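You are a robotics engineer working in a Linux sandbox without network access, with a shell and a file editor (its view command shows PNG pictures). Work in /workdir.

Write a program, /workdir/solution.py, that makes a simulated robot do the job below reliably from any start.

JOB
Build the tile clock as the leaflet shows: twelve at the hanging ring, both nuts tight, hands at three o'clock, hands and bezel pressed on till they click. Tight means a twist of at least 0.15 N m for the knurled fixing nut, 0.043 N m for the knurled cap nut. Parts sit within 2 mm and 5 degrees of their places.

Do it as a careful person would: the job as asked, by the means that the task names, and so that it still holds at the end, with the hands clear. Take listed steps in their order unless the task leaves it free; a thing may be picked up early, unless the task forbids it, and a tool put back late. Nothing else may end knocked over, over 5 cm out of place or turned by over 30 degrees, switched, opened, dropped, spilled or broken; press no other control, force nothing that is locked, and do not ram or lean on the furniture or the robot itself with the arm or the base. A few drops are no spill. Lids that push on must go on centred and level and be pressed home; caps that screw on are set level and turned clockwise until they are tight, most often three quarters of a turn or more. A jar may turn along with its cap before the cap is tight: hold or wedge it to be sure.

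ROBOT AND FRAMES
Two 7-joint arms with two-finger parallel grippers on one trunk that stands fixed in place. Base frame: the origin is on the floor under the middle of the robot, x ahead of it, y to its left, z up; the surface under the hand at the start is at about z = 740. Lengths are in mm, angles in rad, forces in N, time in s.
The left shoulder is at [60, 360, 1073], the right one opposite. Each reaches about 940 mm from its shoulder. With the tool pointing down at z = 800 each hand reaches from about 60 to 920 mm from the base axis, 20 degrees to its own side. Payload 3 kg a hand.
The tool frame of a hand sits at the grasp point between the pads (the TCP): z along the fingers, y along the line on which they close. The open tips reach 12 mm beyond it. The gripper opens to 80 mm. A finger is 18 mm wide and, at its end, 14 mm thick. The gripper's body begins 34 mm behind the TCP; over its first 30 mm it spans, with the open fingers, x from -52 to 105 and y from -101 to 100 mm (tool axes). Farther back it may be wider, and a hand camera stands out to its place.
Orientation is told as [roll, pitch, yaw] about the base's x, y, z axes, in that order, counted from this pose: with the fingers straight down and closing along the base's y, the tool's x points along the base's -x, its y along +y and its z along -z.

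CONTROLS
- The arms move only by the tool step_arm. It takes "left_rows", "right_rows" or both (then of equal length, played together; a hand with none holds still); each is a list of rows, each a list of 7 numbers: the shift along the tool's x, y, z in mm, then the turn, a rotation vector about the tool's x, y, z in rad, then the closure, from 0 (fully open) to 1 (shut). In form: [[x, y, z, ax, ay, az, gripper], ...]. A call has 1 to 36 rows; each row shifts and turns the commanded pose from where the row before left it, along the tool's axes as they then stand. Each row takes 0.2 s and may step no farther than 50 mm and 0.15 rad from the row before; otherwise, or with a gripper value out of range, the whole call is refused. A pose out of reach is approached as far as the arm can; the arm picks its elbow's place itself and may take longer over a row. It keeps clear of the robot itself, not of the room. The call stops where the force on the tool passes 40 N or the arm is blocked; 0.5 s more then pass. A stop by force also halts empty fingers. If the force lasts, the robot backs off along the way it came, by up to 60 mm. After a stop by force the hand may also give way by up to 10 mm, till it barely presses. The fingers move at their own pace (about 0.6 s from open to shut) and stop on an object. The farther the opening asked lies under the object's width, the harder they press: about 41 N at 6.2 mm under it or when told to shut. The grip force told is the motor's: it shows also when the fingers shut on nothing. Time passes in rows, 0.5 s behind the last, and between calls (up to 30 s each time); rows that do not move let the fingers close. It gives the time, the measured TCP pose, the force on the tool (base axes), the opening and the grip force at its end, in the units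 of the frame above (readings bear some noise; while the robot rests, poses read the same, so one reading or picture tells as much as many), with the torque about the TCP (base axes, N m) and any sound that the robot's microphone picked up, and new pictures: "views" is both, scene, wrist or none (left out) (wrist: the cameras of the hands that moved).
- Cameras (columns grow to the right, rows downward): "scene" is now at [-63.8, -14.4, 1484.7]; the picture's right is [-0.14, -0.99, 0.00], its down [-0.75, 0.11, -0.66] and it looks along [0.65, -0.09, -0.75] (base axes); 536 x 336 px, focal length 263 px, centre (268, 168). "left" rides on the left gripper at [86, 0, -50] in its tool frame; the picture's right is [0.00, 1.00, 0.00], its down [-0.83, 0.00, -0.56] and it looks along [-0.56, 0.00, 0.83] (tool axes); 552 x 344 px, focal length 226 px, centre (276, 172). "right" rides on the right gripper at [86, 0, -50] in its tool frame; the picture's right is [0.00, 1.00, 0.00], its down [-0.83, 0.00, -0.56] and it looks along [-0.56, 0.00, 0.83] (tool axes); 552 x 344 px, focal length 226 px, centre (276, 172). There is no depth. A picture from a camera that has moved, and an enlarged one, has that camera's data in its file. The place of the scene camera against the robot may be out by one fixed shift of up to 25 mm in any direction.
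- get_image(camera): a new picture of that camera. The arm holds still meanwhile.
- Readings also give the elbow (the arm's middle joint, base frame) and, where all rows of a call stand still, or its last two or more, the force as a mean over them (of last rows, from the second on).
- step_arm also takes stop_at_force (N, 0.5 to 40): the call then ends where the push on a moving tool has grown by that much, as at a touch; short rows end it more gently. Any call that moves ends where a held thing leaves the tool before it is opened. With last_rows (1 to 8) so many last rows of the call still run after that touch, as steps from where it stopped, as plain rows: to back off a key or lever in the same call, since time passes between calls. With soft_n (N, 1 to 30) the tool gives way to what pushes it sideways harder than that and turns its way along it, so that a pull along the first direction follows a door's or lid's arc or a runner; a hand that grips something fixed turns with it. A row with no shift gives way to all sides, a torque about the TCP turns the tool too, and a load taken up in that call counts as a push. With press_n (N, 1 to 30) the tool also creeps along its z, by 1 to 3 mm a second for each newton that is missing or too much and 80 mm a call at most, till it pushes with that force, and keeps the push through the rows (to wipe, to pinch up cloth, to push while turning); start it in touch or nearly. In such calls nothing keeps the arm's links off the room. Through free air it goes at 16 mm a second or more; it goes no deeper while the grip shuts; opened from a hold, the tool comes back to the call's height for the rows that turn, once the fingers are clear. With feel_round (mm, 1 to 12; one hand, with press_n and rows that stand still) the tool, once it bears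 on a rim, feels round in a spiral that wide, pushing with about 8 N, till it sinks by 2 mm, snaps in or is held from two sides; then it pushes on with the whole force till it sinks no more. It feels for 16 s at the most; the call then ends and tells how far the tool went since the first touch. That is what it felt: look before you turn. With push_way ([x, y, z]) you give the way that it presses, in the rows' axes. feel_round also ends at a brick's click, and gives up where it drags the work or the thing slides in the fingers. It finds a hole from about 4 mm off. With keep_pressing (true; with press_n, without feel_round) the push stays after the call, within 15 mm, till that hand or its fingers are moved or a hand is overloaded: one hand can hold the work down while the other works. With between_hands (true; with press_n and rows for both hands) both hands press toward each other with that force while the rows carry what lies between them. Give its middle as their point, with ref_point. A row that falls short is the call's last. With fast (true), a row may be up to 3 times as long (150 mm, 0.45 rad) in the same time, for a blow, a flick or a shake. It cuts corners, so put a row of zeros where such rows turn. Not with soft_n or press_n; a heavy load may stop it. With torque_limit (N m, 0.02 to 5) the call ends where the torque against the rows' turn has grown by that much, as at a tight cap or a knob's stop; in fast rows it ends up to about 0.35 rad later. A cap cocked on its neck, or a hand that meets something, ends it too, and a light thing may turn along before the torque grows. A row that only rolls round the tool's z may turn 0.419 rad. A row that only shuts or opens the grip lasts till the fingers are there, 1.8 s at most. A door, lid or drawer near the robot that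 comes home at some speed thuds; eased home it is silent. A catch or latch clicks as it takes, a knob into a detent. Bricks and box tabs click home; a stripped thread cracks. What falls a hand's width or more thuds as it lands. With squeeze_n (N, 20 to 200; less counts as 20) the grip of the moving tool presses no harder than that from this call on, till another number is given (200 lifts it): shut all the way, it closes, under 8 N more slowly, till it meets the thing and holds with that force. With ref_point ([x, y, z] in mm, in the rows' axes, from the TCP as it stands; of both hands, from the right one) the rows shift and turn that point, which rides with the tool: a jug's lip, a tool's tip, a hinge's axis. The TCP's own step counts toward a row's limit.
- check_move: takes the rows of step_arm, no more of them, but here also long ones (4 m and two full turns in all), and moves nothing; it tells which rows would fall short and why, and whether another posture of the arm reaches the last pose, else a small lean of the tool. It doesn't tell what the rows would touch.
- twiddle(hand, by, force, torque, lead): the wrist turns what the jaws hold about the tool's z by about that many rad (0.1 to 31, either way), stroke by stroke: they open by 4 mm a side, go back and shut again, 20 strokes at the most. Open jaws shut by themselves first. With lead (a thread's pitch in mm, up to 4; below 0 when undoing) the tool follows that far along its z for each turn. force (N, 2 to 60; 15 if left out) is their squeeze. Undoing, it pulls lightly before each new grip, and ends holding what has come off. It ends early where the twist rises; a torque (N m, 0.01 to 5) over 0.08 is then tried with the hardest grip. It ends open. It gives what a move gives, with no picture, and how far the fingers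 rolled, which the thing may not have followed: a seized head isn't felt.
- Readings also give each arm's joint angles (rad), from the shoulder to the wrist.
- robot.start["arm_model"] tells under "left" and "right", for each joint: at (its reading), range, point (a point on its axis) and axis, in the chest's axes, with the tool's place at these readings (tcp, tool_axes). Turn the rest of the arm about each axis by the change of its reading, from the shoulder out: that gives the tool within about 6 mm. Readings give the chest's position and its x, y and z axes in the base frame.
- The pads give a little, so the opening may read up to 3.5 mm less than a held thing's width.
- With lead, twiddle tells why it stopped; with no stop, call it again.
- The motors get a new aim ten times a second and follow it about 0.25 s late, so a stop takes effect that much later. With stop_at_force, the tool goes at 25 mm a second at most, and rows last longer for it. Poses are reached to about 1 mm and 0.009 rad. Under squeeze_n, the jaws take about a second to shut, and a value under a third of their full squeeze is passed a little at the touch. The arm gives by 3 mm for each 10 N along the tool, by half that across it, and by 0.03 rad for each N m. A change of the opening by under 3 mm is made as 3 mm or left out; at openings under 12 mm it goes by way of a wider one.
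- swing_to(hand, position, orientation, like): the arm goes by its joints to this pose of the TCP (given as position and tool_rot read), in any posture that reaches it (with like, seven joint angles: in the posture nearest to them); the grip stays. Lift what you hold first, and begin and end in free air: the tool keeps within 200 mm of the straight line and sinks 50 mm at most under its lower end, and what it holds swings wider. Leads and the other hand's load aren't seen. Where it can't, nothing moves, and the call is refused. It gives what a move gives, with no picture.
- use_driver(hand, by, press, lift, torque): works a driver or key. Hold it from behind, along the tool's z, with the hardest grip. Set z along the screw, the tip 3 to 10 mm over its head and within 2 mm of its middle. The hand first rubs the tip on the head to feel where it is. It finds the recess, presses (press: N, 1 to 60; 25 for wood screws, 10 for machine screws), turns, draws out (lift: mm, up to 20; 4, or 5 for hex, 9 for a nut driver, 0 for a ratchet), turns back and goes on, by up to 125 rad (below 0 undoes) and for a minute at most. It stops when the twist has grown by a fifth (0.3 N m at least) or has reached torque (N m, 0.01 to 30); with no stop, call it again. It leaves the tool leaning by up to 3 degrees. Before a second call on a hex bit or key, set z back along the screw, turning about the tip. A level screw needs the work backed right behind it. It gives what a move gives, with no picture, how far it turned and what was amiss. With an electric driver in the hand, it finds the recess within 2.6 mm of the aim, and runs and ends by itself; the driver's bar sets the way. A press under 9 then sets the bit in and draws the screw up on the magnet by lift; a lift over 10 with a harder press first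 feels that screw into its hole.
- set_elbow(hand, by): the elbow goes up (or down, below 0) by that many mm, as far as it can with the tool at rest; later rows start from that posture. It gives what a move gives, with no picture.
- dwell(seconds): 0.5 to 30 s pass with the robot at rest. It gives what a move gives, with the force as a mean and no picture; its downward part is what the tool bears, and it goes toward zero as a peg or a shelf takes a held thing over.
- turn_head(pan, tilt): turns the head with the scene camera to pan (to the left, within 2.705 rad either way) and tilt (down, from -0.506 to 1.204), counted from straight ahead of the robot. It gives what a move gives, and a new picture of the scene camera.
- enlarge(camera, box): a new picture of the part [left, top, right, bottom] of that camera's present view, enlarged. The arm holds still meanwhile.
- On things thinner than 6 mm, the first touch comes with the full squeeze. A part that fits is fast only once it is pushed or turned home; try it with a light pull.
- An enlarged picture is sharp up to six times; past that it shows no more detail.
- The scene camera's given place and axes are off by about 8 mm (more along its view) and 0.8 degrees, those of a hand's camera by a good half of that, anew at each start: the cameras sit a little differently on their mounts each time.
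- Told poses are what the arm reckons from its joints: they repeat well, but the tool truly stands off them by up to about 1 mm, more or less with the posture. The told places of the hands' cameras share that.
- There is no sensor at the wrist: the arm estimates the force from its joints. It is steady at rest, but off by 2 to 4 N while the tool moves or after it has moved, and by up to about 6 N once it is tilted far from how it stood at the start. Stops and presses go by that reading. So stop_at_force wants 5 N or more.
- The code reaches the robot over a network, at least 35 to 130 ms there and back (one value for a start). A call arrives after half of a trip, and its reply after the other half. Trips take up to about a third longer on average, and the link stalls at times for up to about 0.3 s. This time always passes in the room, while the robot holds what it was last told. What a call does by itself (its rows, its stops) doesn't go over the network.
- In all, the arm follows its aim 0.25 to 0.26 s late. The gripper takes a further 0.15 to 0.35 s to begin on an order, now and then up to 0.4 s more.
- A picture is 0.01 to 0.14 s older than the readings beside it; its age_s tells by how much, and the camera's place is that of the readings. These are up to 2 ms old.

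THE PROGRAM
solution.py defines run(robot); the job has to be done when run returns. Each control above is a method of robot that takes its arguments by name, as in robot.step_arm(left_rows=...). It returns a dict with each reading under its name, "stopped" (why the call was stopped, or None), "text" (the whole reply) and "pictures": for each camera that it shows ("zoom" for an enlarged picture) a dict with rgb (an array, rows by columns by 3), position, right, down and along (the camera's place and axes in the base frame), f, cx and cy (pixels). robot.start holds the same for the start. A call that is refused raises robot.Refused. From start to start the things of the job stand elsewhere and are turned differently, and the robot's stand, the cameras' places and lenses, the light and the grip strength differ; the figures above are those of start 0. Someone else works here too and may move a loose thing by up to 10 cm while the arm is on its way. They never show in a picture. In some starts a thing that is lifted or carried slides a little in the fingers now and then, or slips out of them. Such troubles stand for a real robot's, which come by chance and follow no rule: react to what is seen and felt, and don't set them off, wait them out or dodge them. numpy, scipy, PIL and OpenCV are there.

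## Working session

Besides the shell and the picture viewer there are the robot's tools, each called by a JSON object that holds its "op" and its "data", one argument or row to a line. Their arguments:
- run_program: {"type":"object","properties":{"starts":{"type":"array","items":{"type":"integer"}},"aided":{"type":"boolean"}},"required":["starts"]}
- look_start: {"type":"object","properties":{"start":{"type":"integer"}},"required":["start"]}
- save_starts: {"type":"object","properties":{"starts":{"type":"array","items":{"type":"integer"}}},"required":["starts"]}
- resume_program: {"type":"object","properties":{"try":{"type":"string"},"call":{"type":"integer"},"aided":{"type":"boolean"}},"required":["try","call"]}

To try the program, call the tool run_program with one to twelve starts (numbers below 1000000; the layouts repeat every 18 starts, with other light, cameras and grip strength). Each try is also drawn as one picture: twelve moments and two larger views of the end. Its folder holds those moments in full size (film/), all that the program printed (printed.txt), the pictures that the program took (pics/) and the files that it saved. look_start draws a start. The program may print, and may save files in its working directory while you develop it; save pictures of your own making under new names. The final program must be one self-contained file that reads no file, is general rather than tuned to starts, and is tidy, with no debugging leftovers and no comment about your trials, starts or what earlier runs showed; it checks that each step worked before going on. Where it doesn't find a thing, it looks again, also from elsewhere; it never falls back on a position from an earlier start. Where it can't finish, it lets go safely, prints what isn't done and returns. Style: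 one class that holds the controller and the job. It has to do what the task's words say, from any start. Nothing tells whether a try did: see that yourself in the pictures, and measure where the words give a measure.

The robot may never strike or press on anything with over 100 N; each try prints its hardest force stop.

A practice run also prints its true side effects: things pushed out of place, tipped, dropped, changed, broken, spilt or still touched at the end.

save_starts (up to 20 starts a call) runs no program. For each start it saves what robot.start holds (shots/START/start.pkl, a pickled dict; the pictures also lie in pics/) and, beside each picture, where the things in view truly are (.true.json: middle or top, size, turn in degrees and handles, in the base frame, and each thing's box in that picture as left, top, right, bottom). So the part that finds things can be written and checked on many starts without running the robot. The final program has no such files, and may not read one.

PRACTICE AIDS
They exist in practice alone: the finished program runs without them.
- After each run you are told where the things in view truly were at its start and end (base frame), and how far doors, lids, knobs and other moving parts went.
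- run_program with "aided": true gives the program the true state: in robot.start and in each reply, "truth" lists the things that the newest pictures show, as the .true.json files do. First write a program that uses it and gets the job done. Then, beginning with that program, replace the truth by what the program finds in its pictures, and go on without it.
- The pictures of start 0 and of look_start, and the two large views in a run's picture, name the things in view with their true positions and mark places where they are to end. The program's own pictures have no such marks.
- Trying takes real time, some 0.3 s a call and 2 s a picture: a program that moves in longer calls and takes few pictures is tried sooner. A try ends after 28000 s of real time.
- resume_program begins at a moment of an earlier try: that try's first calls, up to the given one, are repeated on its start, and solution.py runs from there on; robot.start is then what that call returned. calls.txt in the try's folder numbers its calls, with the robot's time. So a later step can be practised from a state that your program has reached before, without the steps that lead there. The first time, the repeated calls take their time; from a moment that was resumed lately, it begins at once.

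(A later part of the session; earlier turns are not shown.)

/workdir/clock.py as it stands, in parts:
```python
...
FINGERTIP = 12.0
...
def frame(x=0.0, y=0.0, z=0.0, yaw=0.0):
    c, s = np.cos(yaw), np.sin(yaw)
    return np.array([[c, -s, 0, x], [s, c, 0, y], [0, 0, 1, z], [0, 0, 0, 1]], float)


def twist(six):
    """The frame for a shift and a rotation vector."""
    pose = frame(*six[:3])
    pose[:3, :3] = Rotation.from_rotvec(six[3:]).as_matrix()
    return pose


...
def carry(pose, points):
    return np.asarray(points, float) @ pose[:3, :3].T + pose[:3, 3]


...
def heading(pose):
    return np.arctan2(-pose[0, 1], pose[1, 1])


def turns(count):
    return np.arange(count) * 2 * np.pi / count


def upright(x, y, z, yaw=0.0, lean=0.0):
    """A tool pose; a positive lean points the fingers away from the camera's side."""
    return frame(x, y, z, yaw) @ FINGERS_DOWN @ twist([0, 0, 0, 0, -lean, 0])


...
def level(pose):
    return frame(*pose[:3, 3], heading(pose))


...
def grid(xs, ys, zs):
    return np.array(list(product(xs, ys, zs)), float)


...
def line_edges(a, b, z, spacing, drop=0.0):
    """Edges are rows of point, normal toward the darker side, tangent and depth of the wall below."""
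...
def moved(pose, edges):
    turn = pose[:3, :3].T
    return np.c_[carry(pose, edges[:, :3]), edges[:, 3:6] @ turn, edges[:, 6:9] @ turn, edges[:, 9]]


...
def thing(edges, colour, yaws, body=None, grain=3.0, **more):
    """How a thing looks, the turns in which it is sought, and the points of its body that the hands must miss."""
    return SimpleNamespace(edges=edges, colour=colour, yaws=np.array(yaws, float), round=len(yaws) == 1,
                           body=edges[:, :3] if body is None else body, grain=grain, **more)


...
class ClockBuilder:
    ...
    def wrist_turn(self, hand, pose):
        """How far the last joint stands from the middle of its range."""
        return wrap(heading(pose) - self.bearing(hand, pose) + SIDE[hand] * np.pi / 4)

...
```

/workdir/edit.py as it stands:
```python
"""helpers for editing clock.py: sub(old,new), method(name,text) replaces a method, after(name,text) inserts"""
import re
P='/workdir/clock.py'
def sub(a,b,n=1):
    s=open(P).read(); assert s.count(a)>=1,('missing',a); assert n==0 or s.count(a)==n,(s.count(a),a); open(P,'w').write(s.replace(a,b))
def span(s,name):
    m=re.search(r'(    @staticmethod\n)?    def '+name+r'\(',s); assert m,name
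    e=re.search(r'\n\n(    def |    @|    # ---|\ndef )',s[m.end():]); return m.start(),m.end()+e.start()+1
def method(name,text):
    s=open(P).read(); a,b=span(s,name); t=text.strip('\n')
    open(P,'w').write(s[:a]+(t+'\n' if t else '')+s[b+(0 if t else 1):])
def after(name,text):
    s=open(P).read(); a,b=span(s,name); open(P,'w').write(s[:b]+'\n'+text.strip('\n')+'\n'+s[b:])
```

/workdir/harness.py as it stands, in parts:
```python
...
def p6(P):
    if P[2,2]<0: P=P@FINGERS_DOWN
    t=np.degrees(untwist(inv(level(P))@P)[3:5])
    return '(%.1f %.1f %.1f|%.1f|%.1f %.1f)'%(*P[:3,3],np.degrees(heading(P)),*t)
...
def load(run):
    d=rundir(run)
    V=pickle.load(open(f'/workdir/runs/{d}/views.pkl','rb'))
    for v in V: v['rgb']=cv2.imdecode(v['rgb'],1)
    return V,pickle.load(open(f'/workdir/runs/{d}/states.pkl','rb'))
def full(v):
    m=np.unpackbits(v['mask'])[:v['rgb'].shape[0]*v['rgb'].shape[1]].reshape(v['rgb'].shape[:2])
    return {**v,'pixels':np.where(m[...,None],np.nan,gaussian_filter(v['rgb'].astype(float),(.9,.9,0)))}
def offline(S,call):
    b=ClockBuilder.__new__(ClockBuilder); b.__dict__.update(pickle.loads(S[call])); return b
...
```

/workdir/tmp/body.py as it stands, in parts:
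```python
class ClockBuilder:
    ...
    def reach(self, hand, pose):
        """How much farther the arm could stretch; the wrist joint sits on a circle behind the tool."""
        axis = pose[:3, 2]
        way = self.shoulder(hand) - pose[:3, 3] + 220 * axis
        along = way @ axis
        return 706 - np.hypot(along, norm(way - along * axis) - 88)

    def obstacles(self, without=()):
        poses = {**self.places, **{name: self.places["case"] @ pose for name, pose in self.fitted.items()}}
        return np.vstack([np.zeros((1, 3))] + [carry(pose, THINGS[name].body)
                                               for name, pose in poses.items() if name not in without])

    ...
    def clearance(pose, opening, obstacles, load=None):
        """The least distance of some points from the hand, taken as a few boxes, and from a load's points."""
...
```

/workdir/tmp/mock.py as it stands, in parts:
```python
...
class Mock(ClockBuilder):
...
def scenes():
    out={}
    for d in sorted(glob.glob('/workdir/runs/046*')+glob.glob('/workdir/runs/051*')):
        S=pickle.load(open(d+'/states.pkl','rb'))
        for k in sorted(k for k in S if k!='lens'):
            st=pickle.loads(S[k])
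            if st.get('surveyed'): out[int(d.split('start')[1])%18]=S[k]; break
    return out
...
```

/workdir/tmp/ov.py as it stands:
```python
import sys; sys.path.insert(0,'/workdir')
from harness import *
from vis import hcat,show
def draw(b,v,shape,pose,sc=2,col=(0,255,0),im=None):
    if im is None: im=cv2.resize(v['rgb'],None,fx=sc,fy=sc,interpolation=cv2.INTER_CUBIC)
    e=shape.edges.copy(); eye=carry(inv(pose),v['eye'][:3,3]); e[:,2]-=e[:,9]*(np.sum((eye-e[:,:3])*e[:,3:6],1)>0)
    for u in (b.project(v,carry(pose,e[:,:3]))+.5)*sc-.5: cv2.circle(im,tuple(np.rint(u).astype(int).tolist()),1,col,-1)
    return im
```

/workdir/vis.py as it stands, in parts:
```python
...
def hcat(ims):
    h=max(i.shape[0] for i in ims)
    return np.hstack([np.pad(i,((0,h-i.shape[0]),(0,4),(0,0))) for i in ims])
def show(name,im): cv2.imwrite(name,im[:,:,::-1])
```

```bash
cd /workdir; cat tmp/body.py; python3 - <<'E'
import cv2,numpy as np
a=cv2.imread('start0/pics/000_scene.png'); print(a.shape)
cv2.imwrite('tmp/a.png',cv2.resize(a,None,fx=2.6,fy=2.6,interpolation=cv2.INTER_CUBIC))
E
```

```text
class ClockBuilder:
    """A step that goes wrong raises RuntimeError; the part is then sought afresh and the step is tried again."""

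    def __init__(self, robot):
        self.robot = robot
        self.now = robot.start
        self.lens = {hand: robot.start["pictures"][hand] for hand in HANDS}
        self.mount = {hand: CAMERA_MOUNT for hand in HANDS}
        self.closure = {hand: 0.0 for hand in HANDS}
        self.hand = "left"
        self.table = 740.0
        self.snaps = 0
        self.places = {}  # where each loose thing was last seen
        self.fitted = {}  # the parts that are in the clock, in the case's frame
        self.load = None  # the name of the part in the working hand
        self.held = None  # that part's pose in the tool's frame

    # ---------------------------------------------------------------- the arms

    def act(self, control, **args):
        reply = getattr(self.robot, control)(**args)
        if "left_position" in reply:
            self.now = reply
        self.snaps += any(word in str(reply.get("heard")) for word in ("snap", "click"))
        return reply

    def tool(self):
        pose = frame(*self.now[self.hand + "_position"])
        pose[:3, :3] = Rotation.from_euler("xyz", self.now[self.hand + "_tool_rot"]).as_matrix()
        return pose @ FINGERS_DOWN

    def opening(self):
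        return self.now[self.hand + "_gripper_width"]

    @staticmethod
    def shoulder(hand):
        return np.array([60.0, 360.0 * SIDE[hand], 1073.0])

    def bearing(self, hand, pose):
        dx, dy = pose[:2, 3] - self.shoulder(hand)[:2]
        return np.arctan2(dy, dx)

    def wrist_turn(self, hand, pose):
        """How far the last joint stands from the middle of its range."""
        return wrap(heading(pose) - self.bearing(hand, pose) + SIDE[hand] * np.pi / 4)

    def reach(self, hand, pose):
        """How much farther the arm could stretch; the wrist joint sits on a circle behind the tool."""
        axis = pose[:3, 2]
        way = self.shoulder(hand) - pose[:3, 3] + 220 * axis
        along = way @ axis
        return 706 - np.hypot(along, norm(way - along * axis) - 88)

    def obstacles(self, without=()):
        poses = {**self.places, **{name: self.places["case"] @ pose for name, pose in self.fitted.items()}}
        return np.vstack([np.zeros((1, 3))] + [carry(pose, THINGS[name].body)
                                               for name, pose in poses.items() if name not in without])

    @staticmethod
    def clearance(pose, opening, obstacles, load=None):
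        """The least distance of some points from the hand, taken as a few boxes, and from a load's points."""
        half = opening / 2
        boxes = np.array([[(-9, half, -10), (9, half + 14, FINGERTIP)], [(-11, half, -22), (11, half + 28, -10)],
                          [(-14, half, -34), (14, half + 60, -22)], [(-52, 0, -108), (30, 103, -34)],
                          [(30, 0, -100), (112, 20, -40)], [(-80, 0, -260), (80, 80, -108)]])
        points = carry(inv(pose), obstacles)
        mirrored = np.c_[points[:, 0], np.abs(points[:, 1]), points[:, 2]]
        gaps = [np.maximum(low - mirrored, mirrored - high) for low, high in boxes]
        if load is not None:
            gaps.append(np.maximum(load.min(0) - points, points - load.max(0)))
        return norm(np.maximum(gaps, 0), axis=2).min()

    def strain(self, hand, pose, opening, obstacles):
        """Small for a comfortable pose; infinite for one out of reach or too close to something."""
        reach, wrist = self.reach(hand, pose), 2.75 - abs(self.wrist_turn(hand, pose))
        if reach <= 0 or wrist <= 0:
            return np.inf
        room = self.clearance(pose, opening, obstacles) - 1.5
        return 30 / (reach + 5) + 0.5 / (wrist + 0.1) + 5 / (room + 1) if room > 0 else np.inf

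    def between(self, start, goal, step):
        """Poses from start to goal that turn the way round which the wrist allows."""
        ends = []
        for pose in (start, goal):
            yaw = self.wrist_turn(self.hand, pose) + self.bearing(self.hand, pose) - SIDE[self.hand] * np.pi / 4
            ends.append(np.r_[pose[:3, 3], yaw, untwist(inv(upright(0, 0, 0, yaw)) @ pose)[3:]])
        change = ends[1] - ends[0]
        count = int(max(norm(change[:3]) / step, norm(change[3:]) / 0.13)) + 1
        return [upright(*p[:4]) @ twist(np.r_[0, 0, 0, p[4:]]) for p in np.linspace(*ends, count + 1)[1:]]

    def play(self, steps, **options):
        rows = [[*map(float, step), self.closure[self.hand]] for step in steps]
        return self.act("step_arm", **{self.hand + "_rows": rows}, **options)["stopped"]

    def stay(self, count, **options):
        return self.play(np.zeros((count, 6)), **options)

    def move(self, *goals, step=45.0, **options):
        """Goes through the goals in straight lines; tells why it was stopped, if it was."""
        poses = [self.tool()]
        for goal in goals:
            poses += self.between(poses[-1], goal, step)
        for first in range(1, len(poses), 36):
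            way = [self.tool()] + poses[first:first + 36]
            stopped = self.play([untwist(inv(a) @ b) for a, b in zip(way, way[1:])], **options)
            if stopped:
                return stopped
        return None

    def go(self, *goals, **options):
        stopped = self.move(*goals, **options)
        if stopped or norm(self.tool()[:3, 3] - goals[-1][:3, 3]) > 20:
            raise RuntimeError(stopped or "the arm fell short")

    def lower(self, goal):
        """Goes on gently until it is at the goal or touches something; tells how far short it ended."""
        self.move(goal, step=5, stop_at_force=7)
        return self.tool()[2, 3] - goal[2, 3]

    def rise(self):
        pose = self.tool()
        if pose[2, 3] < self.table + HOVER - 5:
            self.go(at_height(pose, self.table + HOVER), step=15)

    def settle(self, goal, point=(0, 0, 0)):
        """Nudges the tool until a point that rides with it stands where it would with the tool at the goal."""
        for tolerance in (0.35, 0.4, 0.5, 0.6, 0.7):
            error = carry(goal, point) - carry(self.tool(), point)
            off = np.abs(error) > tolerance * np.array([1, 1, 1.6])
            if not off.any():
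                return
            nudge = off * np.sign(error) * np.clip(np.abs(error), 0.55, 3)
            self.play([np.r_[nudge @ self.tool()[:3, :3], 0, 0, 0]])

    def travel(self, goal):
        """Goes over to a pose at the lowest height at which hand and load clear everything."""
        obstacles = self.obstacles([self.load])
        load = carry(self.held, THINGS[self.load].body) if self.load else None
        for height in self.table + HOVER + np.array([0, 30, 60, 100, 160, 240]):
            ends = [at_height(pose, max(height, pose[2, 3])) for pose in (self.tool(), goal)]
            if all(self.clearance(pose, self.opening(), obstacles, load) > 6 for pose in self.between(*ends, 25)):
                break
        self.go(*ends, goal)

    def jaws(self, opening):
        self.closure[self.hand] = float(np.clip(1 - opening / 80, 0, 1))
        self.stay(2, squeeze_n=200)

    def park(self):
        if apart(self.tool(), PARKED[self.hand]) > 20:
            self.rise()
            self.travel(PARKED[self.hand])

    def use(self, hand):
        """Makes a hand the working one and takes the other out of its way."""
        self.hand = HANDS[1 - HANDS.index(hand)]
        self.park()
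        self.hand = hand

    # ---------------------------------------------------------------- the cameras

    def look(self, points=None, margin=0.0):
        """A picture from the working hand's camera, enlarged round the points where some are given."""
        tool = self.tool()
        if points is None:
            picture = self.act("get_image", camera=self.hand)["pictures"][self.hand]
        else:
            lens = self.lens[self.hand]
            size = np.array(lens["rgb"].shape[1::-1], float)
            points = np.vstack([points + shift for shift in grid((-margin, margin), (-margin, margin), (0,))])
            uv = np.clip(self.project({**lens, "eye": tool @ self.mount[self.hand]}, points), 0, size)
            half = size / 2 * np.clip(np.max(np.ptp(uv, axis=0) / size), 1 / 6, 0.99)
            middle = np.clip((uv.min(0) + uv.max(0)) / 2, half, size - half)
            box = np.r_[middle - half, middle + half].tolist()
            picture = self.act("enlarge", camera=self.hand, box=box)["pictures"]["zoom"]
        axes = np.array([picture["right"], picture["down"], picture["along"]], float).T
        tool[:3, :3] = Rotation.from_matrix(axes @ CAMERA_MOUNT[:3, :3].T).as_matrix()
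        view = {**picture, "tool": tool, "eye": tool @ self.mount[self.hand]}
        half = self.opening() / 2
        tip = grid((-10.5, 10.5), (half - 1.5, half + 16), (-12, 12.5))
        root = np.vstack([tip[tip[:, 2] < 0], grid((-14, 14), (half + 12, half + 62), (-36,))])
        return self.covered(view, [carry(tool, solid * [1, side, 1]) for solid in (tip, root) for side in (1, -1)])

    def look_at(self, name, pose, margin):
        return self.look(carry(pose, THINGS[name].edges[:, :3]), margin)

    def covered(self, view, solids):
        """The view with the pixels blanked that some convex solids hide."""
        mask = np.zeros(view["rgb"].shape[:2], np.uint8)
        for corners in solids:
            cv2.fillConvexPoly(mask, cv2.convexHull(np.rint(self.project(view, corners)).astype(np.int32)), 1)
        pixels = view["pixels"] if "pixels" in view else gaussian_filter(view["rgb"].astype(float), (0.9, 0.9, 0))
        return {**view, "pixels": np.where(mask[..., None], np.nan, pixels)}

    @staticmethod
    def project(view, points):
        seen = carry(inv(view["eye"]), points)
        return seen[..., :2] / np.maximum(seen[..., 2:], 1.0) * view["f"] + [view["cx"] - 0.5, view["cy"] - 0.5]

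    @staticmethod
    def sample(view, colour, uv):
        """Layers of weighted colour at some pixels; with a single layer, edges count by their sign."""
        layers = np.moveaxis(view["pixels"] @ colour.T, 2, 0)
        return np.array([map_coordinates(layer, [uv[..., 1], uv[..., 0]], order=1, cval=np.nan) for layer in layers])

    def search(self, view, shape, pose, half):
        """Scores and poses, best first, at which a shape shows within half of a level pose."""
        edges, grain = shape.edges, shape.grain
        size = int(norm(edges[:, :2], axis=1).max() / grain) + 2
        xs, ys = (np.arange(-n, n + 1) * grain for n in np.ceil(np.broadcast_to(half, 2) / grain) + size)
        plane = np.dstack([*np.meshgrid(xs, ys), np.full((len(ys), len(xs)), np.median(edges[:, 2]))])
        plan = self.sample(view, shape.colour, self.project(view, carry(pose, plane)))
        dy, dx = np.nan_to_num(np.gradient(plan, axis=(1, 2)))
        power = min(len(plan), 2)
        field = np.sum((-dx - 1j * dy) ** power, 0) / np.sum(dx * dx + dy * dy + 16, 0) ** (power / 2)
        field = cv2.GaussianBlur(np.dstack([field.real, field.imag]).astype(np.float32), (0, 0), 0.8)
        scores = []
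        for yaw in shape.yaws:
            turned = moved(frame(yaw=yaw), edges)
            normals = (turned[:, 3] + 1j * turned[:, 4]) ** power / len(edges)
            columns, rows = np.rint(turned[:, :2] / grain).astype(int).T + size
            pattern = np.zeros((2 * size + 1, 2 * size + 1, 2), np.float32)
            np.add.at(pattern, (rows, columns), np.c_[normals.real, normals.imag])
            scores.append(cv2.matchTemplate(field, pattern, cv2.TM_CCORR))
        best, which = np.max(scores, 0), np.argmax(scores, 0)
        peaks = zip(*np.nonzero((best == maximum_filter(best, size)) & (best > 0.2)))
        return [(best[r, c], pose @ frame(xs[c + size], ys[r + size], 0, shape.yaws[which[r, c]]))
                for r, c in sorted(peaks, key=lambda peak: -best[peak])]

    def match(self, view, shape, pose, span):
        """Where the picture changes most steeply across each edge, within span mm of its expected place.

        A wall that faces the camera is taken at its foot.
        """
        edges = shape.edges.copy()
        eye = carry(inv(pose), view["eye"][:3, 3])
        edges[:, 2] -= edges[:, 9] * (np.sum((eye - edges[:, :3]) * edges[:, 3:6], 1) > 0)
        placed = moved(pose, edges)
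        uv = self.project(view, placed[:, :3])
        along, outward = (self.project(view, placed[:, :3] + 0.1 * way) - uv for way in (placed[:, 6:9], placed[:, 3:6]))
        across = along[:, ::-1] * [1, -1] / np.maximum(norm(along, axis=1, keepdims=True), 1e-9)
        across *= np.sign(np.sum(outward * across, 1, keepdims=True))
        scale = view["f"] / np.maximum(carry(inv(view["eye"]), placed[:, :3])[:, 2], 1.0)
        reach = np.clip(span * np.median(scale), 2.5, 60)
        steps = np.arange(-reach - 1, reach + 1.25, 0.5)
        profile = self.sample(view, shape.colour, uv[:, None] + steps[:, None] * across[:, None])
        fall = profile[..., :-2] - profile[..., 2:]
        fall = fall[0] if len(fall) == 1 else norm(fall, axis=0)
        shown = ~np.isnan(fall).any(1)
        fall = np.nan_to_num(fall)
        peak = np.clip(fall.argmax(1), 1, fall.shape[1] - 2)
        before, top, after = (fall[np.arange(len(fall)), peak + k] for k in (-1, 0, 1))
        offset = steps[peak + 1] + 0.25 * (before - after) / np.minimum(before - 2 * top + after, -1e-6)
        found = shown & (top > 3) & (top >= before) & (top >= after)
        return SimpleNamespace(points=edges[found, :3], uv=(uv + offset[:, None] * across)[found],
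                               across=across[found], scale=scale[found], shown=shown.sum())

    def misses(self, view, pose, matched):
        """How far, in mm, a posed thing's edges lie from where they were matched."""
        return np.sum((self.project(view, carry(pose, matched.points)) - matched.uv) * matched.across, 1) / matched.scale

    @staticmethod
    def softened(misses, scale):
        return np.sign(misses) * np.sqrt(np.log1p((misses / scale) ** 2))

    def fit(self, views, shape, pose, slack, spans=(3, 1.5, 0.7)):
        """Fits a shape's edges to pictures; slack is the play sideways, in height, in tilt and in turn.

        Gives the share of the edges in sight that agree, and the pose.
        """
        slack = np.array(slack, float)[[0, 0, 1, 2, 2, 3]]
        change = np.zeros(6)
        for span in spans:
            pairs = [(view, self.match(view, shape, pose @ twist(change * slack), span)) for view in views]

            def misses(x):
                return np.concatenate([self.misses(view, pose @ twist(x * slack), matched) for view, matched in pairs])

            change = least_squares(lambda x: np.r_[self.softened(misses(x), 0.05 + span / 8), x], change, max_nfev=15).x
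        agree = np.abs(misses(change)) < 0.25 + 0.7 / np.concatenate([matched.scale for _, matched in pairs])
        shown = max(sum(matched.shown for _, matched in pairs), len(shape.edges) / 4)
< truncated 3 characters >     return agree.sum() / shown, pose @ twist(change * slack)

    def spot(self, view, name, guess, half, rise=0.5, tilt=0.005):
        """The best fit of a thing within half of a guess."""
        shape = THINGS[name]
        starts = [guess] + [pose for _, pose in self.search(view, shape, level(guess), half)[:2]]
        slack = (4, rise, tilt, 0.001 if shape.round else 0.1)
        return max((self.fit([view], shape, start, slack) for start in starts), key=lambda fit: fit[0])

    def read(self, view, pose):
        """The numeral on the tile at a pose, or None."""
        face = self.sample(view, GREY, self.project(view, carry(pose, FACE_POINTS)))[0]
        if np.isnan(face).any() or face.std() < 3:
            return None
        likeness = {numeral: -np.corrcoef(face, THINGS[numeral].ink)[0, 1] for numeral in NUMERALS}
        numeral = max(likeness, key=likeness.get)
        return numeral if likeness[numeral] > 0.7 else None

    # ---------------------------------------------------------------- finding things

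    def dial(self):
        """The case's edges as they show with the parts fitted so far."""
        edges = [RING] + ([] if "bezel" in self.fitted else [RIM])
        for hour, numeral in enumerate(NUMERALS):
            if numeral in self.fitted:
                edges.append(moved(self.fitted[numeral], THINGS[numeral].marks[::3]))
            else:
                beside = [NUMERALS[(hour + step) % 12] in self.fitted for step in (1, -1)]
                hidden = beside[0] & (POCKET[:, 4] > 0.9) | beside[1] & (POCKET[:, 4] < -0.9)
                edges.append(moved(frame(yaw=-hour * HOUR), POCKET[~hidden]))
        return thing(np.vstack(edges), BRASS, turns(12))

    def fit_case(self, view, guess, spans=(2.5, 1.2, 0.7)):
        share, pose = self.fit([view], self.dial(), guess, (5, 0.5, 0.001, 0.05), spans)
        return share, level(pose)

    def spot_case(self, view, guess):
        """The best fit of the case near a guess of its middle; the hanging ring tells its turn."""
        outline = "bezel" if "bezel" in self.fitted else "case"
        inset = self.fitted.get(outline, frame())
        middle = level(self.spot(view, outline, guess @ inset, 20)[1] @ inv(inset))
        poses = [pose for _, pose in self.search(view, thing(RING, BRASS, turns(360), grain=1.5), middle, 0)]
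        return max((self.fit_case(view, pose @ frame(yaw=turn), (4, 2, 1)) for pose in poses or [middle]
                    for turn in (0, -0.05, 0.05)), key=lambda fit: fit[0])

    def recognise(self, kind, guess):
        """Takes a closer look at a likely spot; gives the name of the thing there, which is noted, or None."""
        view = self.look_at(kind, guess, 30 if kind == "case" else 15)
        share, pose = self.spot_case(view, guess) if kind == "case" else self.spot(view, kind, guess, 10)
        name = self.read(view, pose) if kind == "tile" else kind
        if share < 0.5 or name is None or name in self.fitted:
            return None
        self.places[name] = pose
        if name == "board":
            self.places.update({part: pose @ THINGS[part].rest for part in ON_BOARD if part not in self.fitted})
        return name

    def scan(self, wanted):
        """Seeks things in one wide picture; gives those that are still wanted."""
        view, wanted = self.look(), list(wanted)
        kinds = {name: "tile" if name in NUMERALS else name for name in wanted}
        for kind in dict.fromkeys(kinds.values()):
            shape = THINGS[kind]
            if hasattr(shape, "zone"):
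                middle, half = shape.zone
                for score, pose in self.search(view, shape, at_height(middle, self.table), half)[:1]:
                    if score > 0.75:
                        self.places[kind] = pose
                        wanted.remove(kind)
                continue
            under = frame(*view["tool"][:2, 3], self.table + DIAL_HEIGHT * (kind == "case"))
            chances = 2
            for score, guess in self.search(view, shape, under, 1.25 * (view["tool"][2, 3] - self.table)):
                known = [pose for name, pose in self.places.items() if name not in wanted and name != "board"]
                if not chances or kind not in [kinds[name] for name in wanted]:
                    break
                if all(apart(guess, pose) > 15 for pose in known):
                    name = self.recognise(kind, guess)
                    chances -= name is None
                    wanted = [other for other in wanted if other != name]
        return wanted

    def find(self, wanted):
        """Seeks things from one station after another."""
        for hand, x, y in STATIONS:
            if wanted:
                self.use(hand)
                self.travel(upright(x, y, self.table + OVERVIEW))
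                wanted = self.scan(wanted)
        if wanted:
            raise RuntimeError("not found: " + ", ".join(wanted))

    def viewpoint(self, middle, turn, lean, back, above):
        """A tool pose with the camera on a thing, drawn back to where the arm reaches it and has room."""
        yaw = self.bearing(self.hand, middle) + turn * SIDE[self.hand]
        pose = upright(0, 0, 0, yaw, lean)
        pose[:3, 3] = middle[:3, 3] + carry(frame(yaw=yaw), (-back, 0, above)) - carry(pose, CAMERA_MOUNT[:3, 3])
        homeward = frame(*carry(frame(yaw=self.bearing(self.hand, middle)), (-10, 0, 3)))
        obstacles = self.obstacles()
        for _ in range(40):
            if self.reach(self.hand, pose) < 10 or self.clearance(pose, 80, obstacles) < 15:
                pose = homeward @ pose
        return pose

    def calibrate(self):
        """Finds how the working hand's camera sits on its mount, and the table's height, from views of the dial."""
        dial, case, pairs = self.dial(), self.places["case"], []
        self.jaws(80)
        for station in CALIBRATION:
            self.travel(self.viewpoint(case, *station))
            view = self.look_at("case", case, 5)
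            starts = [pose for _, pose in self.search(view, thing(dial.edges, BRASS, [0], grain=1.5), case, 25)[:1]]
            for start in starts:
                share, pose = self.fit([view], dial, start, (5, 5, 0.02, 0.03), (4, 2, 1))
                if share > 0.6:
                    pairs.append((view, self.match(view, dial, pose, 1)))
        if len(pairs) < 4:
            raise RuntimeError("too few views of the dial")

        def misses(x):
            off = [self.misses({**view, "eye": view["tool"] @ CAMERA_MOUNT @ twist(x[:6])}, case @ twist(x[6:12]), matched)
                   - x[12] / matched.scale for view, matched in pairs]
            return np.r_[0.3 * self.softened(np.concatenate(off), 0.3), x[:3] / 5, x[3:6] / 0.01, x[8] / 5, x[9:11] / 0.003]

        x = least_squares(misses, np.zeros(13), x_scale="jac").x
        self.mount[self.hand] = CAMERA_MOUNT @ twist(x[:6])
        self.places["case"] = level(case @ twist(x[6:12]))
        self.table = self.places["case"][2, 3] - DIAL_HEIGHT

    def track_case(self):
        """Measures the case afresh from where the hand is; gives the picture."""
        case = self.places["case"]
        view = self.look_at("case", case, 10)
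        if self.load and self.load != "bezel":
            corners = carry(view["tool"] @ self.held, THINGS[self.load].body)
            view = self.covered(view, [np.vstack([corners + [0, 0, 2], corners - [0, 0, 12]])])
        share, pose = self.fit_case(view, at_height(case, self.table + DIAL_HEIGHT))
        if share < 0.5:
            share, pose = self.spot_case(view, at_height(case, self.table + DIAL_HEIGHT))
        if share < 0.5:
            raise RuntimeError("the case is not where it was")
        self.places["case"] = pose
        return view

    # ---------------------------------------------------------------- handling parts

    def plan(self, name, source, target):
        """The easiest hand, grip and end pose for taking a part from one pose to another, or None."""
        part, options = THINGS[name], []
        around = self.obstacles([name])
        beside = self.obstacles([name, "case", *self.fitted])
        for hand in HANDS:
            picks = [self.strain(hand, level(source) @ grip, part.width + 10, around) for grip in part.grips]
            puts = [self.strain(hand, target @ grip, part.width + 6, beside) for grip in part.grips]
            pairs = [(np.argmin(picks), np.argmin(puts))] if part.round else [(k, k) for k in range(len(picks))]
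            options += [(picks[a] + puts[b], hand, part.grips[a], target @ part.grips[b] @ inv(part.grips[a]))
                        for a, b in pairs]
        strain, *best = min(options, key=lambda option: option[0])
        return best if strain < np.inf else None

    def pick(self, name, grip):
        part, pose = THINGS[name], self.places[name]
        self.jaws(part.width + 10)
        self.travel(at_height(level(pose) @ grip, self.table + HOVER))
        high = self.look_at(name, pose, 12)
        share, pose = self.spot(high, name, pose, 10)
        if share < 0.5 or name in NUMERALS and self.read(high, pose) != name:
            raise RuntimeError(f"the {name} is not where it was")
        if self.lower(frame(z=part.rise) @ level(pose) @ grip) > 3:
            raise RuntimeError(f"something is in the way over the {name}")
        low = self.look_at(name, pose, 4)
        share, pose = self.fit([high, low], part, pose, (2, 2, 0.01, 0.001 if part.round else 0.03), (1.5, 0.7))
        if share < 0.5:
            raise RuntimeError(f"the {name} is not where it was")
        self.places[name] = pose
        self.settle(frame(z=part.rise) @ level(pose) @ grip)
        if self.lower(level(pose) @ grip) > 3:
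            raise RuntimeError(f"something is in the way beside the {name}")
        self.settle(level(pose) @ grip)
        self.jaws(0)
        if abs(self.opening() - part.width + 1) > 3:
            raise RuntimeError(f"the grip on the {name} is wrong")
        self.load, self.held = name, inv(self.tool()) @ pose
        self.held[1, 3] = inv(grip)[1, 3]
        self.rise()

    def check_load(self):
        """Measures how the part sits in the fingers."""
        part, pose = THINGS[self.load], self.tool() @ self.held
        if abs(self.opening() - part.width + 1) > 3:
            raise RuntimeError(f"the {self.load} is out of the fingers")
        view = self.look_at(self.load, pose, 6)
        share, pose = self.fit([view], part, view["tool"] @ self.held,
                               (1, 0.3, 0.01, 0.001 if part.round else 0.03), (2, 1, 0.6))
        if share < 0.4:
            raise RuntimeError(f"the {self.load} has shifted in the fingers")
        self.held = inv(view["tool"]) @ pose

    def release(self):
        self.jaws(THINGS[self.load].width + 7)
        self.places[self.load] = self.tool() @ self.held
        self.load = None

    def offer(self, seat, bearing):
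        """Lowers the held part toward its seat until it bears; bearing is how far short it may then be."""
        part = THINGS[self.load]
        for attempt in range(3):
            self.travel(at_height(self.places["case"] @ seat @ inv(self.held), self.table + HOVER))
            self.track_case()
            self.check_load()
            goal = self.places["case"] @ seat @ inv(self.held)
            above = frame(z=part.entry + 3) @ goal
            if self.lower(above) < 3:
                self.settle(above, self.held[:3, 3])
                if self.lower(frame(z=-2) @ goal) < bearing + 2:
                    return
                if attempt:
                    self.stay(4, press_n=8, feel_round=3)
                    if self.tool()[2, 3] - goal[2, 3] < bearing:
                        return
            self.rise()
        raise RuntimeError(f"the {self.load} does not go in")

    def measure(self, name):
        """Where a part that was let go sits in the case's frame."""
        part = THINGS[name]
        self.rise()
        view = self.track_case()
        seat = self.places["case"] @ part.seat
        if part.entry > TILE_HEIGHT and name != "bezel":
            view = self.look_at(name, seat, 6)
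        share, pose = self.fit([view], part, seat, (1, 2, 0.02, 0.001 if part.round else 0.05), (2, 1, 0.6))
        return share, inv(self.places["case"]) @ pose

    def screw(self, name):
        part = THINGS[name]
        thread, height, rolled = part.thread, part.thread.length, 0.0
        self.release()

        def take_up():
            seat = self.places["case"] @ part.seat
            goal = at_height(upright(*seat[:3, 3], self.bearing(self.hand, seat)),
                             seat[2, 3] + height + part.grips[0][2, 3])
            self.go(goal, step=10)
            self.settle(goal)

        while rolled < 2 * np.pi * thread.length / thread.pitch + 6:
            take_up()
            reply = self.act("twiddle", hand=self.hand, by=8, lead=thread.pitch, force=thread.squeeze, torque=thread.torque)
            self.closure[self.hand] = 1 - self.opening() / 80
            rolled += reply["fingers rolled"] + 1
            height = max(0.0, height - reply["fingers rolled"] * thread.pitch / (2 * np.pi))
            if reply["stopped"] and height < 1:
                break
        take_up()
        self.jaws(0)
        self.play([[0, 0, 0, 0, 0, 0.05]] * 14)
        self.jaws(part.width + 8)

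    def press_home(self, name):
        snaps = self.snaps
        for force in (10, 15, 20, 25):
            if self.snaps == snaps:
                self.stay(8, press_n=force)
        self.release()

    def install(self, name):
        part = THINGS[name]
        plan = self.plan(name, self.places[name], self.places["case"] @ part.seat)
        if plan is None:
            raise RuntimeError("no plan")
        hand, grip, goal = plan
        seat = inv(self.places["case"]) @ goal
        self.use(hand)
        self.pick(name, grip)
        if hasattr(part, "thread"):
            self.offer(seat, part.thread.length + 1.5)
            self.screw(name)
        elif name in ("hour hand", "minute hand"):
            self.offer(seat, 2.5)
            self.press_home(name)
        elif name == "bezel":
            self.offer(seat, 6)
            raise NotImplementedError
        else:
            self.offer(seat, 1.5)
            self.release()
        share, pose = self.measure(name)
        self.fitted[name] = pose
        del self.places[name]

    def survey(self):
        self.find(["case", "leaflet"])
        for hand in HANDS[::-1]:
            self.use(hand)
            self.calibrate()
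        self.find(["leaflet", "wall", "board", "bezel", *NUMERALS])

    def build(self):
        if "board" not in self.places:
            self.survey()
        for name in STEPS:
            if name not in self.fitted:
                self.install(name)
        self.park()


def run(robot):
    ClockBuilder(robot).build()
(336, 536, 3)
```

View /workdir/tmp/a.png

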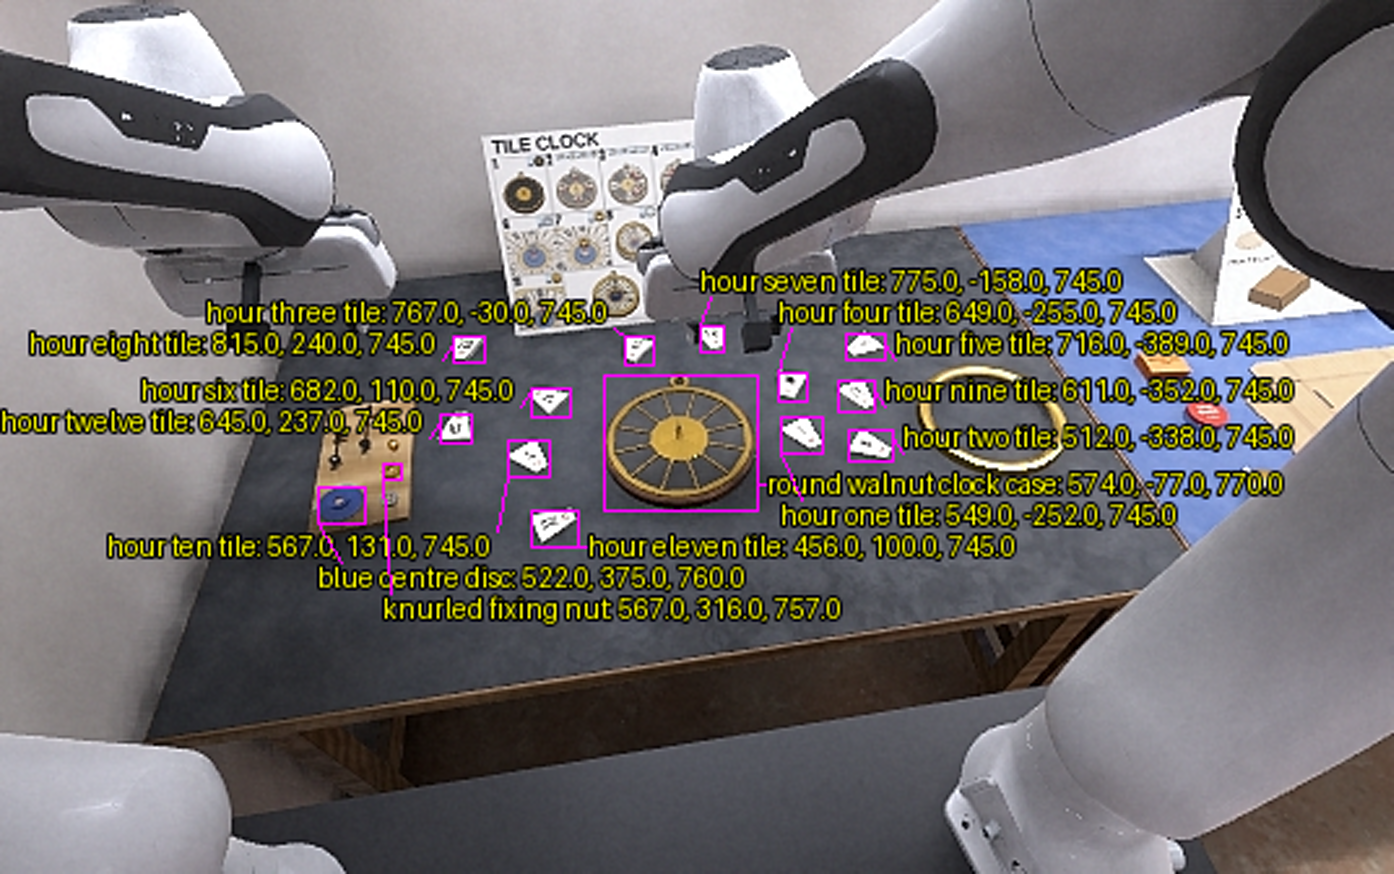

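```bash
cd /workdir; rm tmp/body.py; cat > tmp/e.py <<'E'
import sys; sys.path.insert(0,'/workdir')
from edit import *
sub("""[(-14, half, -34), (14, half + 60, -22)], [(-52, 0, -108), (30, 103, -34)],
                          [(30, 0, -100), (112, 20, -40)], [(-80, 0, -260), (80, 80, -108)]])""",
"""[(-14, half, -34), (14, half + 60, -22)], [(-31, 0, -108), (31, 103, -34)],
                          [(-53, 0, -108), (0, 26, -34)], [(30, 0, -100), (112, 20, -40)],
                          [(-80, 0, -260), (80, 80, -108)]])""")
E
python3 tmp/e.py; cat > tmp/k.py <<'E'
import sys; sys.path.insert(0,'/workdir/tmp')
from mock import *
st=scenes()[16]; m=Mock(pickle.loads(st)); name='V'
start=level(m.places[name]); near=m.obstacles([name])
for h in ((3,0),(14,0),(14,10),(14,-10),(0,8),(0,-8)):
  o=[]
  for yaw,lean in product(turns(16),(0,.15,.3)):
    t=start@frame(*h,9.93)@upright(0,0,0,yaw,lean)@frame(-9*(lean>0),0,-FINGERTIP)
    if m.reach('right',t)>0: o.append((round(m.clearance(t,0,near),1),round(np.degrees(heading(t))),lean,round(m.reach('right',t))))
  print(h,sorted(o)[::-1][:4])
E
python3 tmp/k.py
```

```text
(3, 0) [(np.float64(0.0), 180, 0, 7), (np.float64(0.0), 157, 0, 7), (np.float64(0.0), 135, 0, 7), (np.float64(0.0), 112, 0, 7)]
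(14, 0) [(np.float64(0.0), 180, 0, 8), (np.float64(0.0), 157, 0, 8), (np.float64(0.0), 135, 0, 8), (np.float64(0.0), 112, 0, 8)]
(14, 10) [(np.float64(0.0), 67, 0.3, 19), (np.float64(0.0), 67, 0.15, 8), (np.float64(0.0), 45, 0.3, 36), (np.float64(0.0), 45, 0.15, 15)]
(14, -10) [(np.float64(0.0), 180, 0, 18), (np.float64(0.0), 157, 0, 18), (np.float64(0.0), 135, 0.15, 1), (np.float64(0.0), 135, 0, 18)]
(0, 8) [(np.float64(0.0), 90, 0.3, 1), (np.float64(0.0), 90, 0.15, 1), (np.float64(0.0), 67, 0.3, 21), (np.float64(0.0), 67, 0.15, 9)]
(0, -8) [(np.float64(0.0), 180, 0, 15), (np.float64(0.0), 157, 0, 15), (np.float64(0.0), 135, 0, 15), (np.float64(0.0), 112, 0.15, 7)]
```

```bash
cd /workdir; cat > tmp/k.py <<'E'
import sys; sys.path.insert(0,'/workdir/tmp')
from mock import *
st=scenes()[16]; m=Mock(pickle.loads(st)); name='V'
start=level(m.places[name]); L=m.places['leaflet']; print(p6(start),p6(L))
for end,off in ((232,-8),(224,-6),(219,-3),(216,0)):
 S=SLOPE.copy(); S[0,3]=off
 near=carry(L@S,grid((0,),np.linspace(-end,end,60),np.arange(0,270,6)))
 for h in ((3,0),(16,0),(16,10),(16,-10)):
  o=[]
  for yaw,lean in product(turns(32),(0,.15,.3)):
    t=start@frame(*h,9.93)@upright(0,0,0,yaw,lean)@frame(-9*(lean>0),0,-FINGERTIP)
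    if m.reach('right',t)>0 and abs(m.wrist_turn('right',t))<2.75: o.append((round(float(m.clearance(t,0,near)),1),round(np.degrees(heading(t))),lean,round(m.reach('right',t))))
  print(end,h,sorted(o)[::-1][:4])
E
python3 tmp/k.py
```

```text
(838.9 -305.4 740.0|-90.4|0.0 0.0) (826.0 -50.0 739.8|-2.3|0.0 0.0)
232 (3, 0) [(0.0, 180, 0, 7), (0.0, 168, 0, 7), (0.0, 157, 0, 7), (0.0, 146, 0, 7)]
232 (16, 0) [(0.0, 180, 0, 8), (0.0, 168, 0, 8), (0.0, 157, 0, 8), (0.0, 146, 0, 8)]
232 (16, 10) [(0.0, 78, 0.3, 9), (0.0, 78, 0.15, 4), (0.0, 67, 0.3, 19), (0.0, 67, 0.15, 8)]
232 (16, -10) [(0.0, 180, 0, 18), (0.0, 168, 0, 18), (0.0, 157, 0, 18), (0.0, 146, 0, 18)]
224 (3, 0) [(0.0, 180, 0, 7), (0.0, 168, 0, 7), (0.0, 157, 0, 7), (0.0, 146, 0, 7)]
224 (16, 0) [(2.2, 33, 0.3, 51), (2.0, 78, 0.3, 19), (1.6, 67, 0.3, 29), (0.7, 22, 0.3, 55)]
224 (16, 10) [(0.4, 78, 0.3, 9), (0.4, 45, 0.3, 36), (0.0, 78, 0.15, 4), (0.0, 67, 0.3, 19)]
224 (16, -10) [(6.0, 22, 0.3, 65), (5.4, 67, 0.3, 39), (4.8, 56, 0.3, 48), (4.0, 78, 0.3, 29)]
219 (3, 0) [(0.0, 180, 0, 7), (0.0, 168, 0, 7), (0.0, 157, 0, 7), (0.0, 146, 0, 7)]
219 (16, 0) [(7.4, 78, 0.3, 19), (7.3, 67, 0.3, 29), (5.9, 33, 0.3, 51), (5.5, 22, 0.3, 55)]
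219 (16, 10) [(5.5, 78, 0.3, 9), (5.0, 33, 0.3, 42), (3.5, 67, 0.3, 19), (2.8, 45, 0.3, 36)]
219 (16, -10) [(11.1, 67, 0.3, 39), (10.6, 56, 0.3, 48), (10.6, 22, 0.3, 65), (9.4, 78, 0.3, 29)]
216 (3, 0) [(1.4, 22, 0.3, 55), (0.1, 67, 0.3, 29), (0.0, 180, 0, 7), (0.0, 168, 0, 7)]
216 (16, 0) [(11.1, 67, 0.3, 29), (10.9, 78, 0.3, 19), (9.2, 56, 0.3, 38), (8.8, 22, 0.3, 55)]
216 (16, 10) [(8.9, 78, 0.3, 9), (8.8, 33, 0.3, 42), (7.3, 67, 0.3, 19), (4.8, 45, 0.3, 36)]
216 (16, -10) [(15.0, 67, 0.3, 39), (14.5, 56, 0.3, 48), (13.1, 22, 0.3, 65), (12.8, 78, 0.3, 29)]
```

```bash
cd /workdir; cat > tmp/k.py <<'E'
import sys,glob; sys.path.insert(0,'/workdir/tmp')
from mock import *
from ov import draw
def outline(slope):
    sheet=twist([0,0,0,0,-np.arctan2(1,slope),0])
    e=np.vstack([line_edges((0,216),(0,-216),0,8),line_edges((0,-216),(120,-216),0,5),line_edges((120,216),(0,216),0,5)])
    return thing(moved(sheet,e),GREY,[0])
ims=[]
for run in sys.argv[1:]:
    V,S=load(run); k=min(k for k in S if k!='lens' and pickle.loads(S[k]).get('surveyed')); b=offline(S,k); L=b.places['leaflet']
    print(run,p6(L))
    for v in V:
        if v['call']>k: break
        if v['f']<300 and v['tool'][0,3]>600 and v['tool'][2,3]>1050:
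            v=full(v); v['eye']=v['tool']@b.mount[v['hand']]
            for sl in (.5,.55,.6):
                sh,p=b.fit([v],outline(sl),L,(6,.1,.001,.03),(12,6,3)); print('  ',v['id'],v['hand'],sl,'%.2f'%sh,p6(p))
            ims.append(draw(b,v,outline(.6),p,1.3))
from vis import hcat,show
show('/workdir/tmp/a.png',np.vstack([hcat(ims[:2]),hcat(ims[2:4])]))
E
python3 tmp/k.py 051_34 051_21
```

```text
051_34 (826.0 -50.0 739.8|-2.3|0.0 0.0)
   0 left 0.5 0.78 (825.3 -49.9 739.8|-3.1|0.0 -0.0)
   0 left 0.55 0.77 (825.2 -50.3 739.8|-3.1|0.0 -0.0)
   0 left 0.6 0.79 (825.8 -49.3 739.7|-2.7|0.0 0.0)
   14 left 0.5 0.76 (825.6 -49.9 739.8|-3.1|0.0 -0.0)
   14 left 0.55 0.75 (825.5 -50.3 739.8|-3.1|0.0 -0.0)
   14 left 0.6 0.73 (826.4 -49.3 739.7|-2.6|0.0 0.0)
   29 right 0.5 0.68 (823.5 -46.9 739.8|-3.1|-0.0 0.0)
   29 right 0.55 0.83 (823.6 -45.5 739.8|-3.1|0.0 0.0)
   29 right 0.6 0.83 (823.7 -43.1 739.8|-3.1|0.0 -0.0)
051_21 (886.0 -113.0 740.1|-0.0|0.0 0.0)
   0 left 0.5 0.79 (888.0 -114.4 740.1|0.7|0.0 0.0)
   0 left 0.55 0.79 (888.0 -114.9 740.1|0.8|0.0 0.0)
   0 left 0.6 0.92 (888.6 -115.2 740.1|1.4|0.0 0.0)
   14 left 0.5 0.79 (888.3 -114.1 740.1|0.7|0.0 0.0)
   14 left 0.55 0.79 (889.7 -114.4 740.1|1.8|0.0 0.0)
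   14 left 0.6 0.89 (889.0 -115.0 740.1|1.4|0.0 0.0)
   30 right 0.5 0.68 (888.8 -111.6 740.1|1.0|0.0 0.0)
   30 right 0.55 0.75 (888.8 -109.5 740.1|1.0|0.0 0.0)
   30 right 0.6 0.76 (888.7 -107.4 740.1|1.0|-0.0 -0.0)
```

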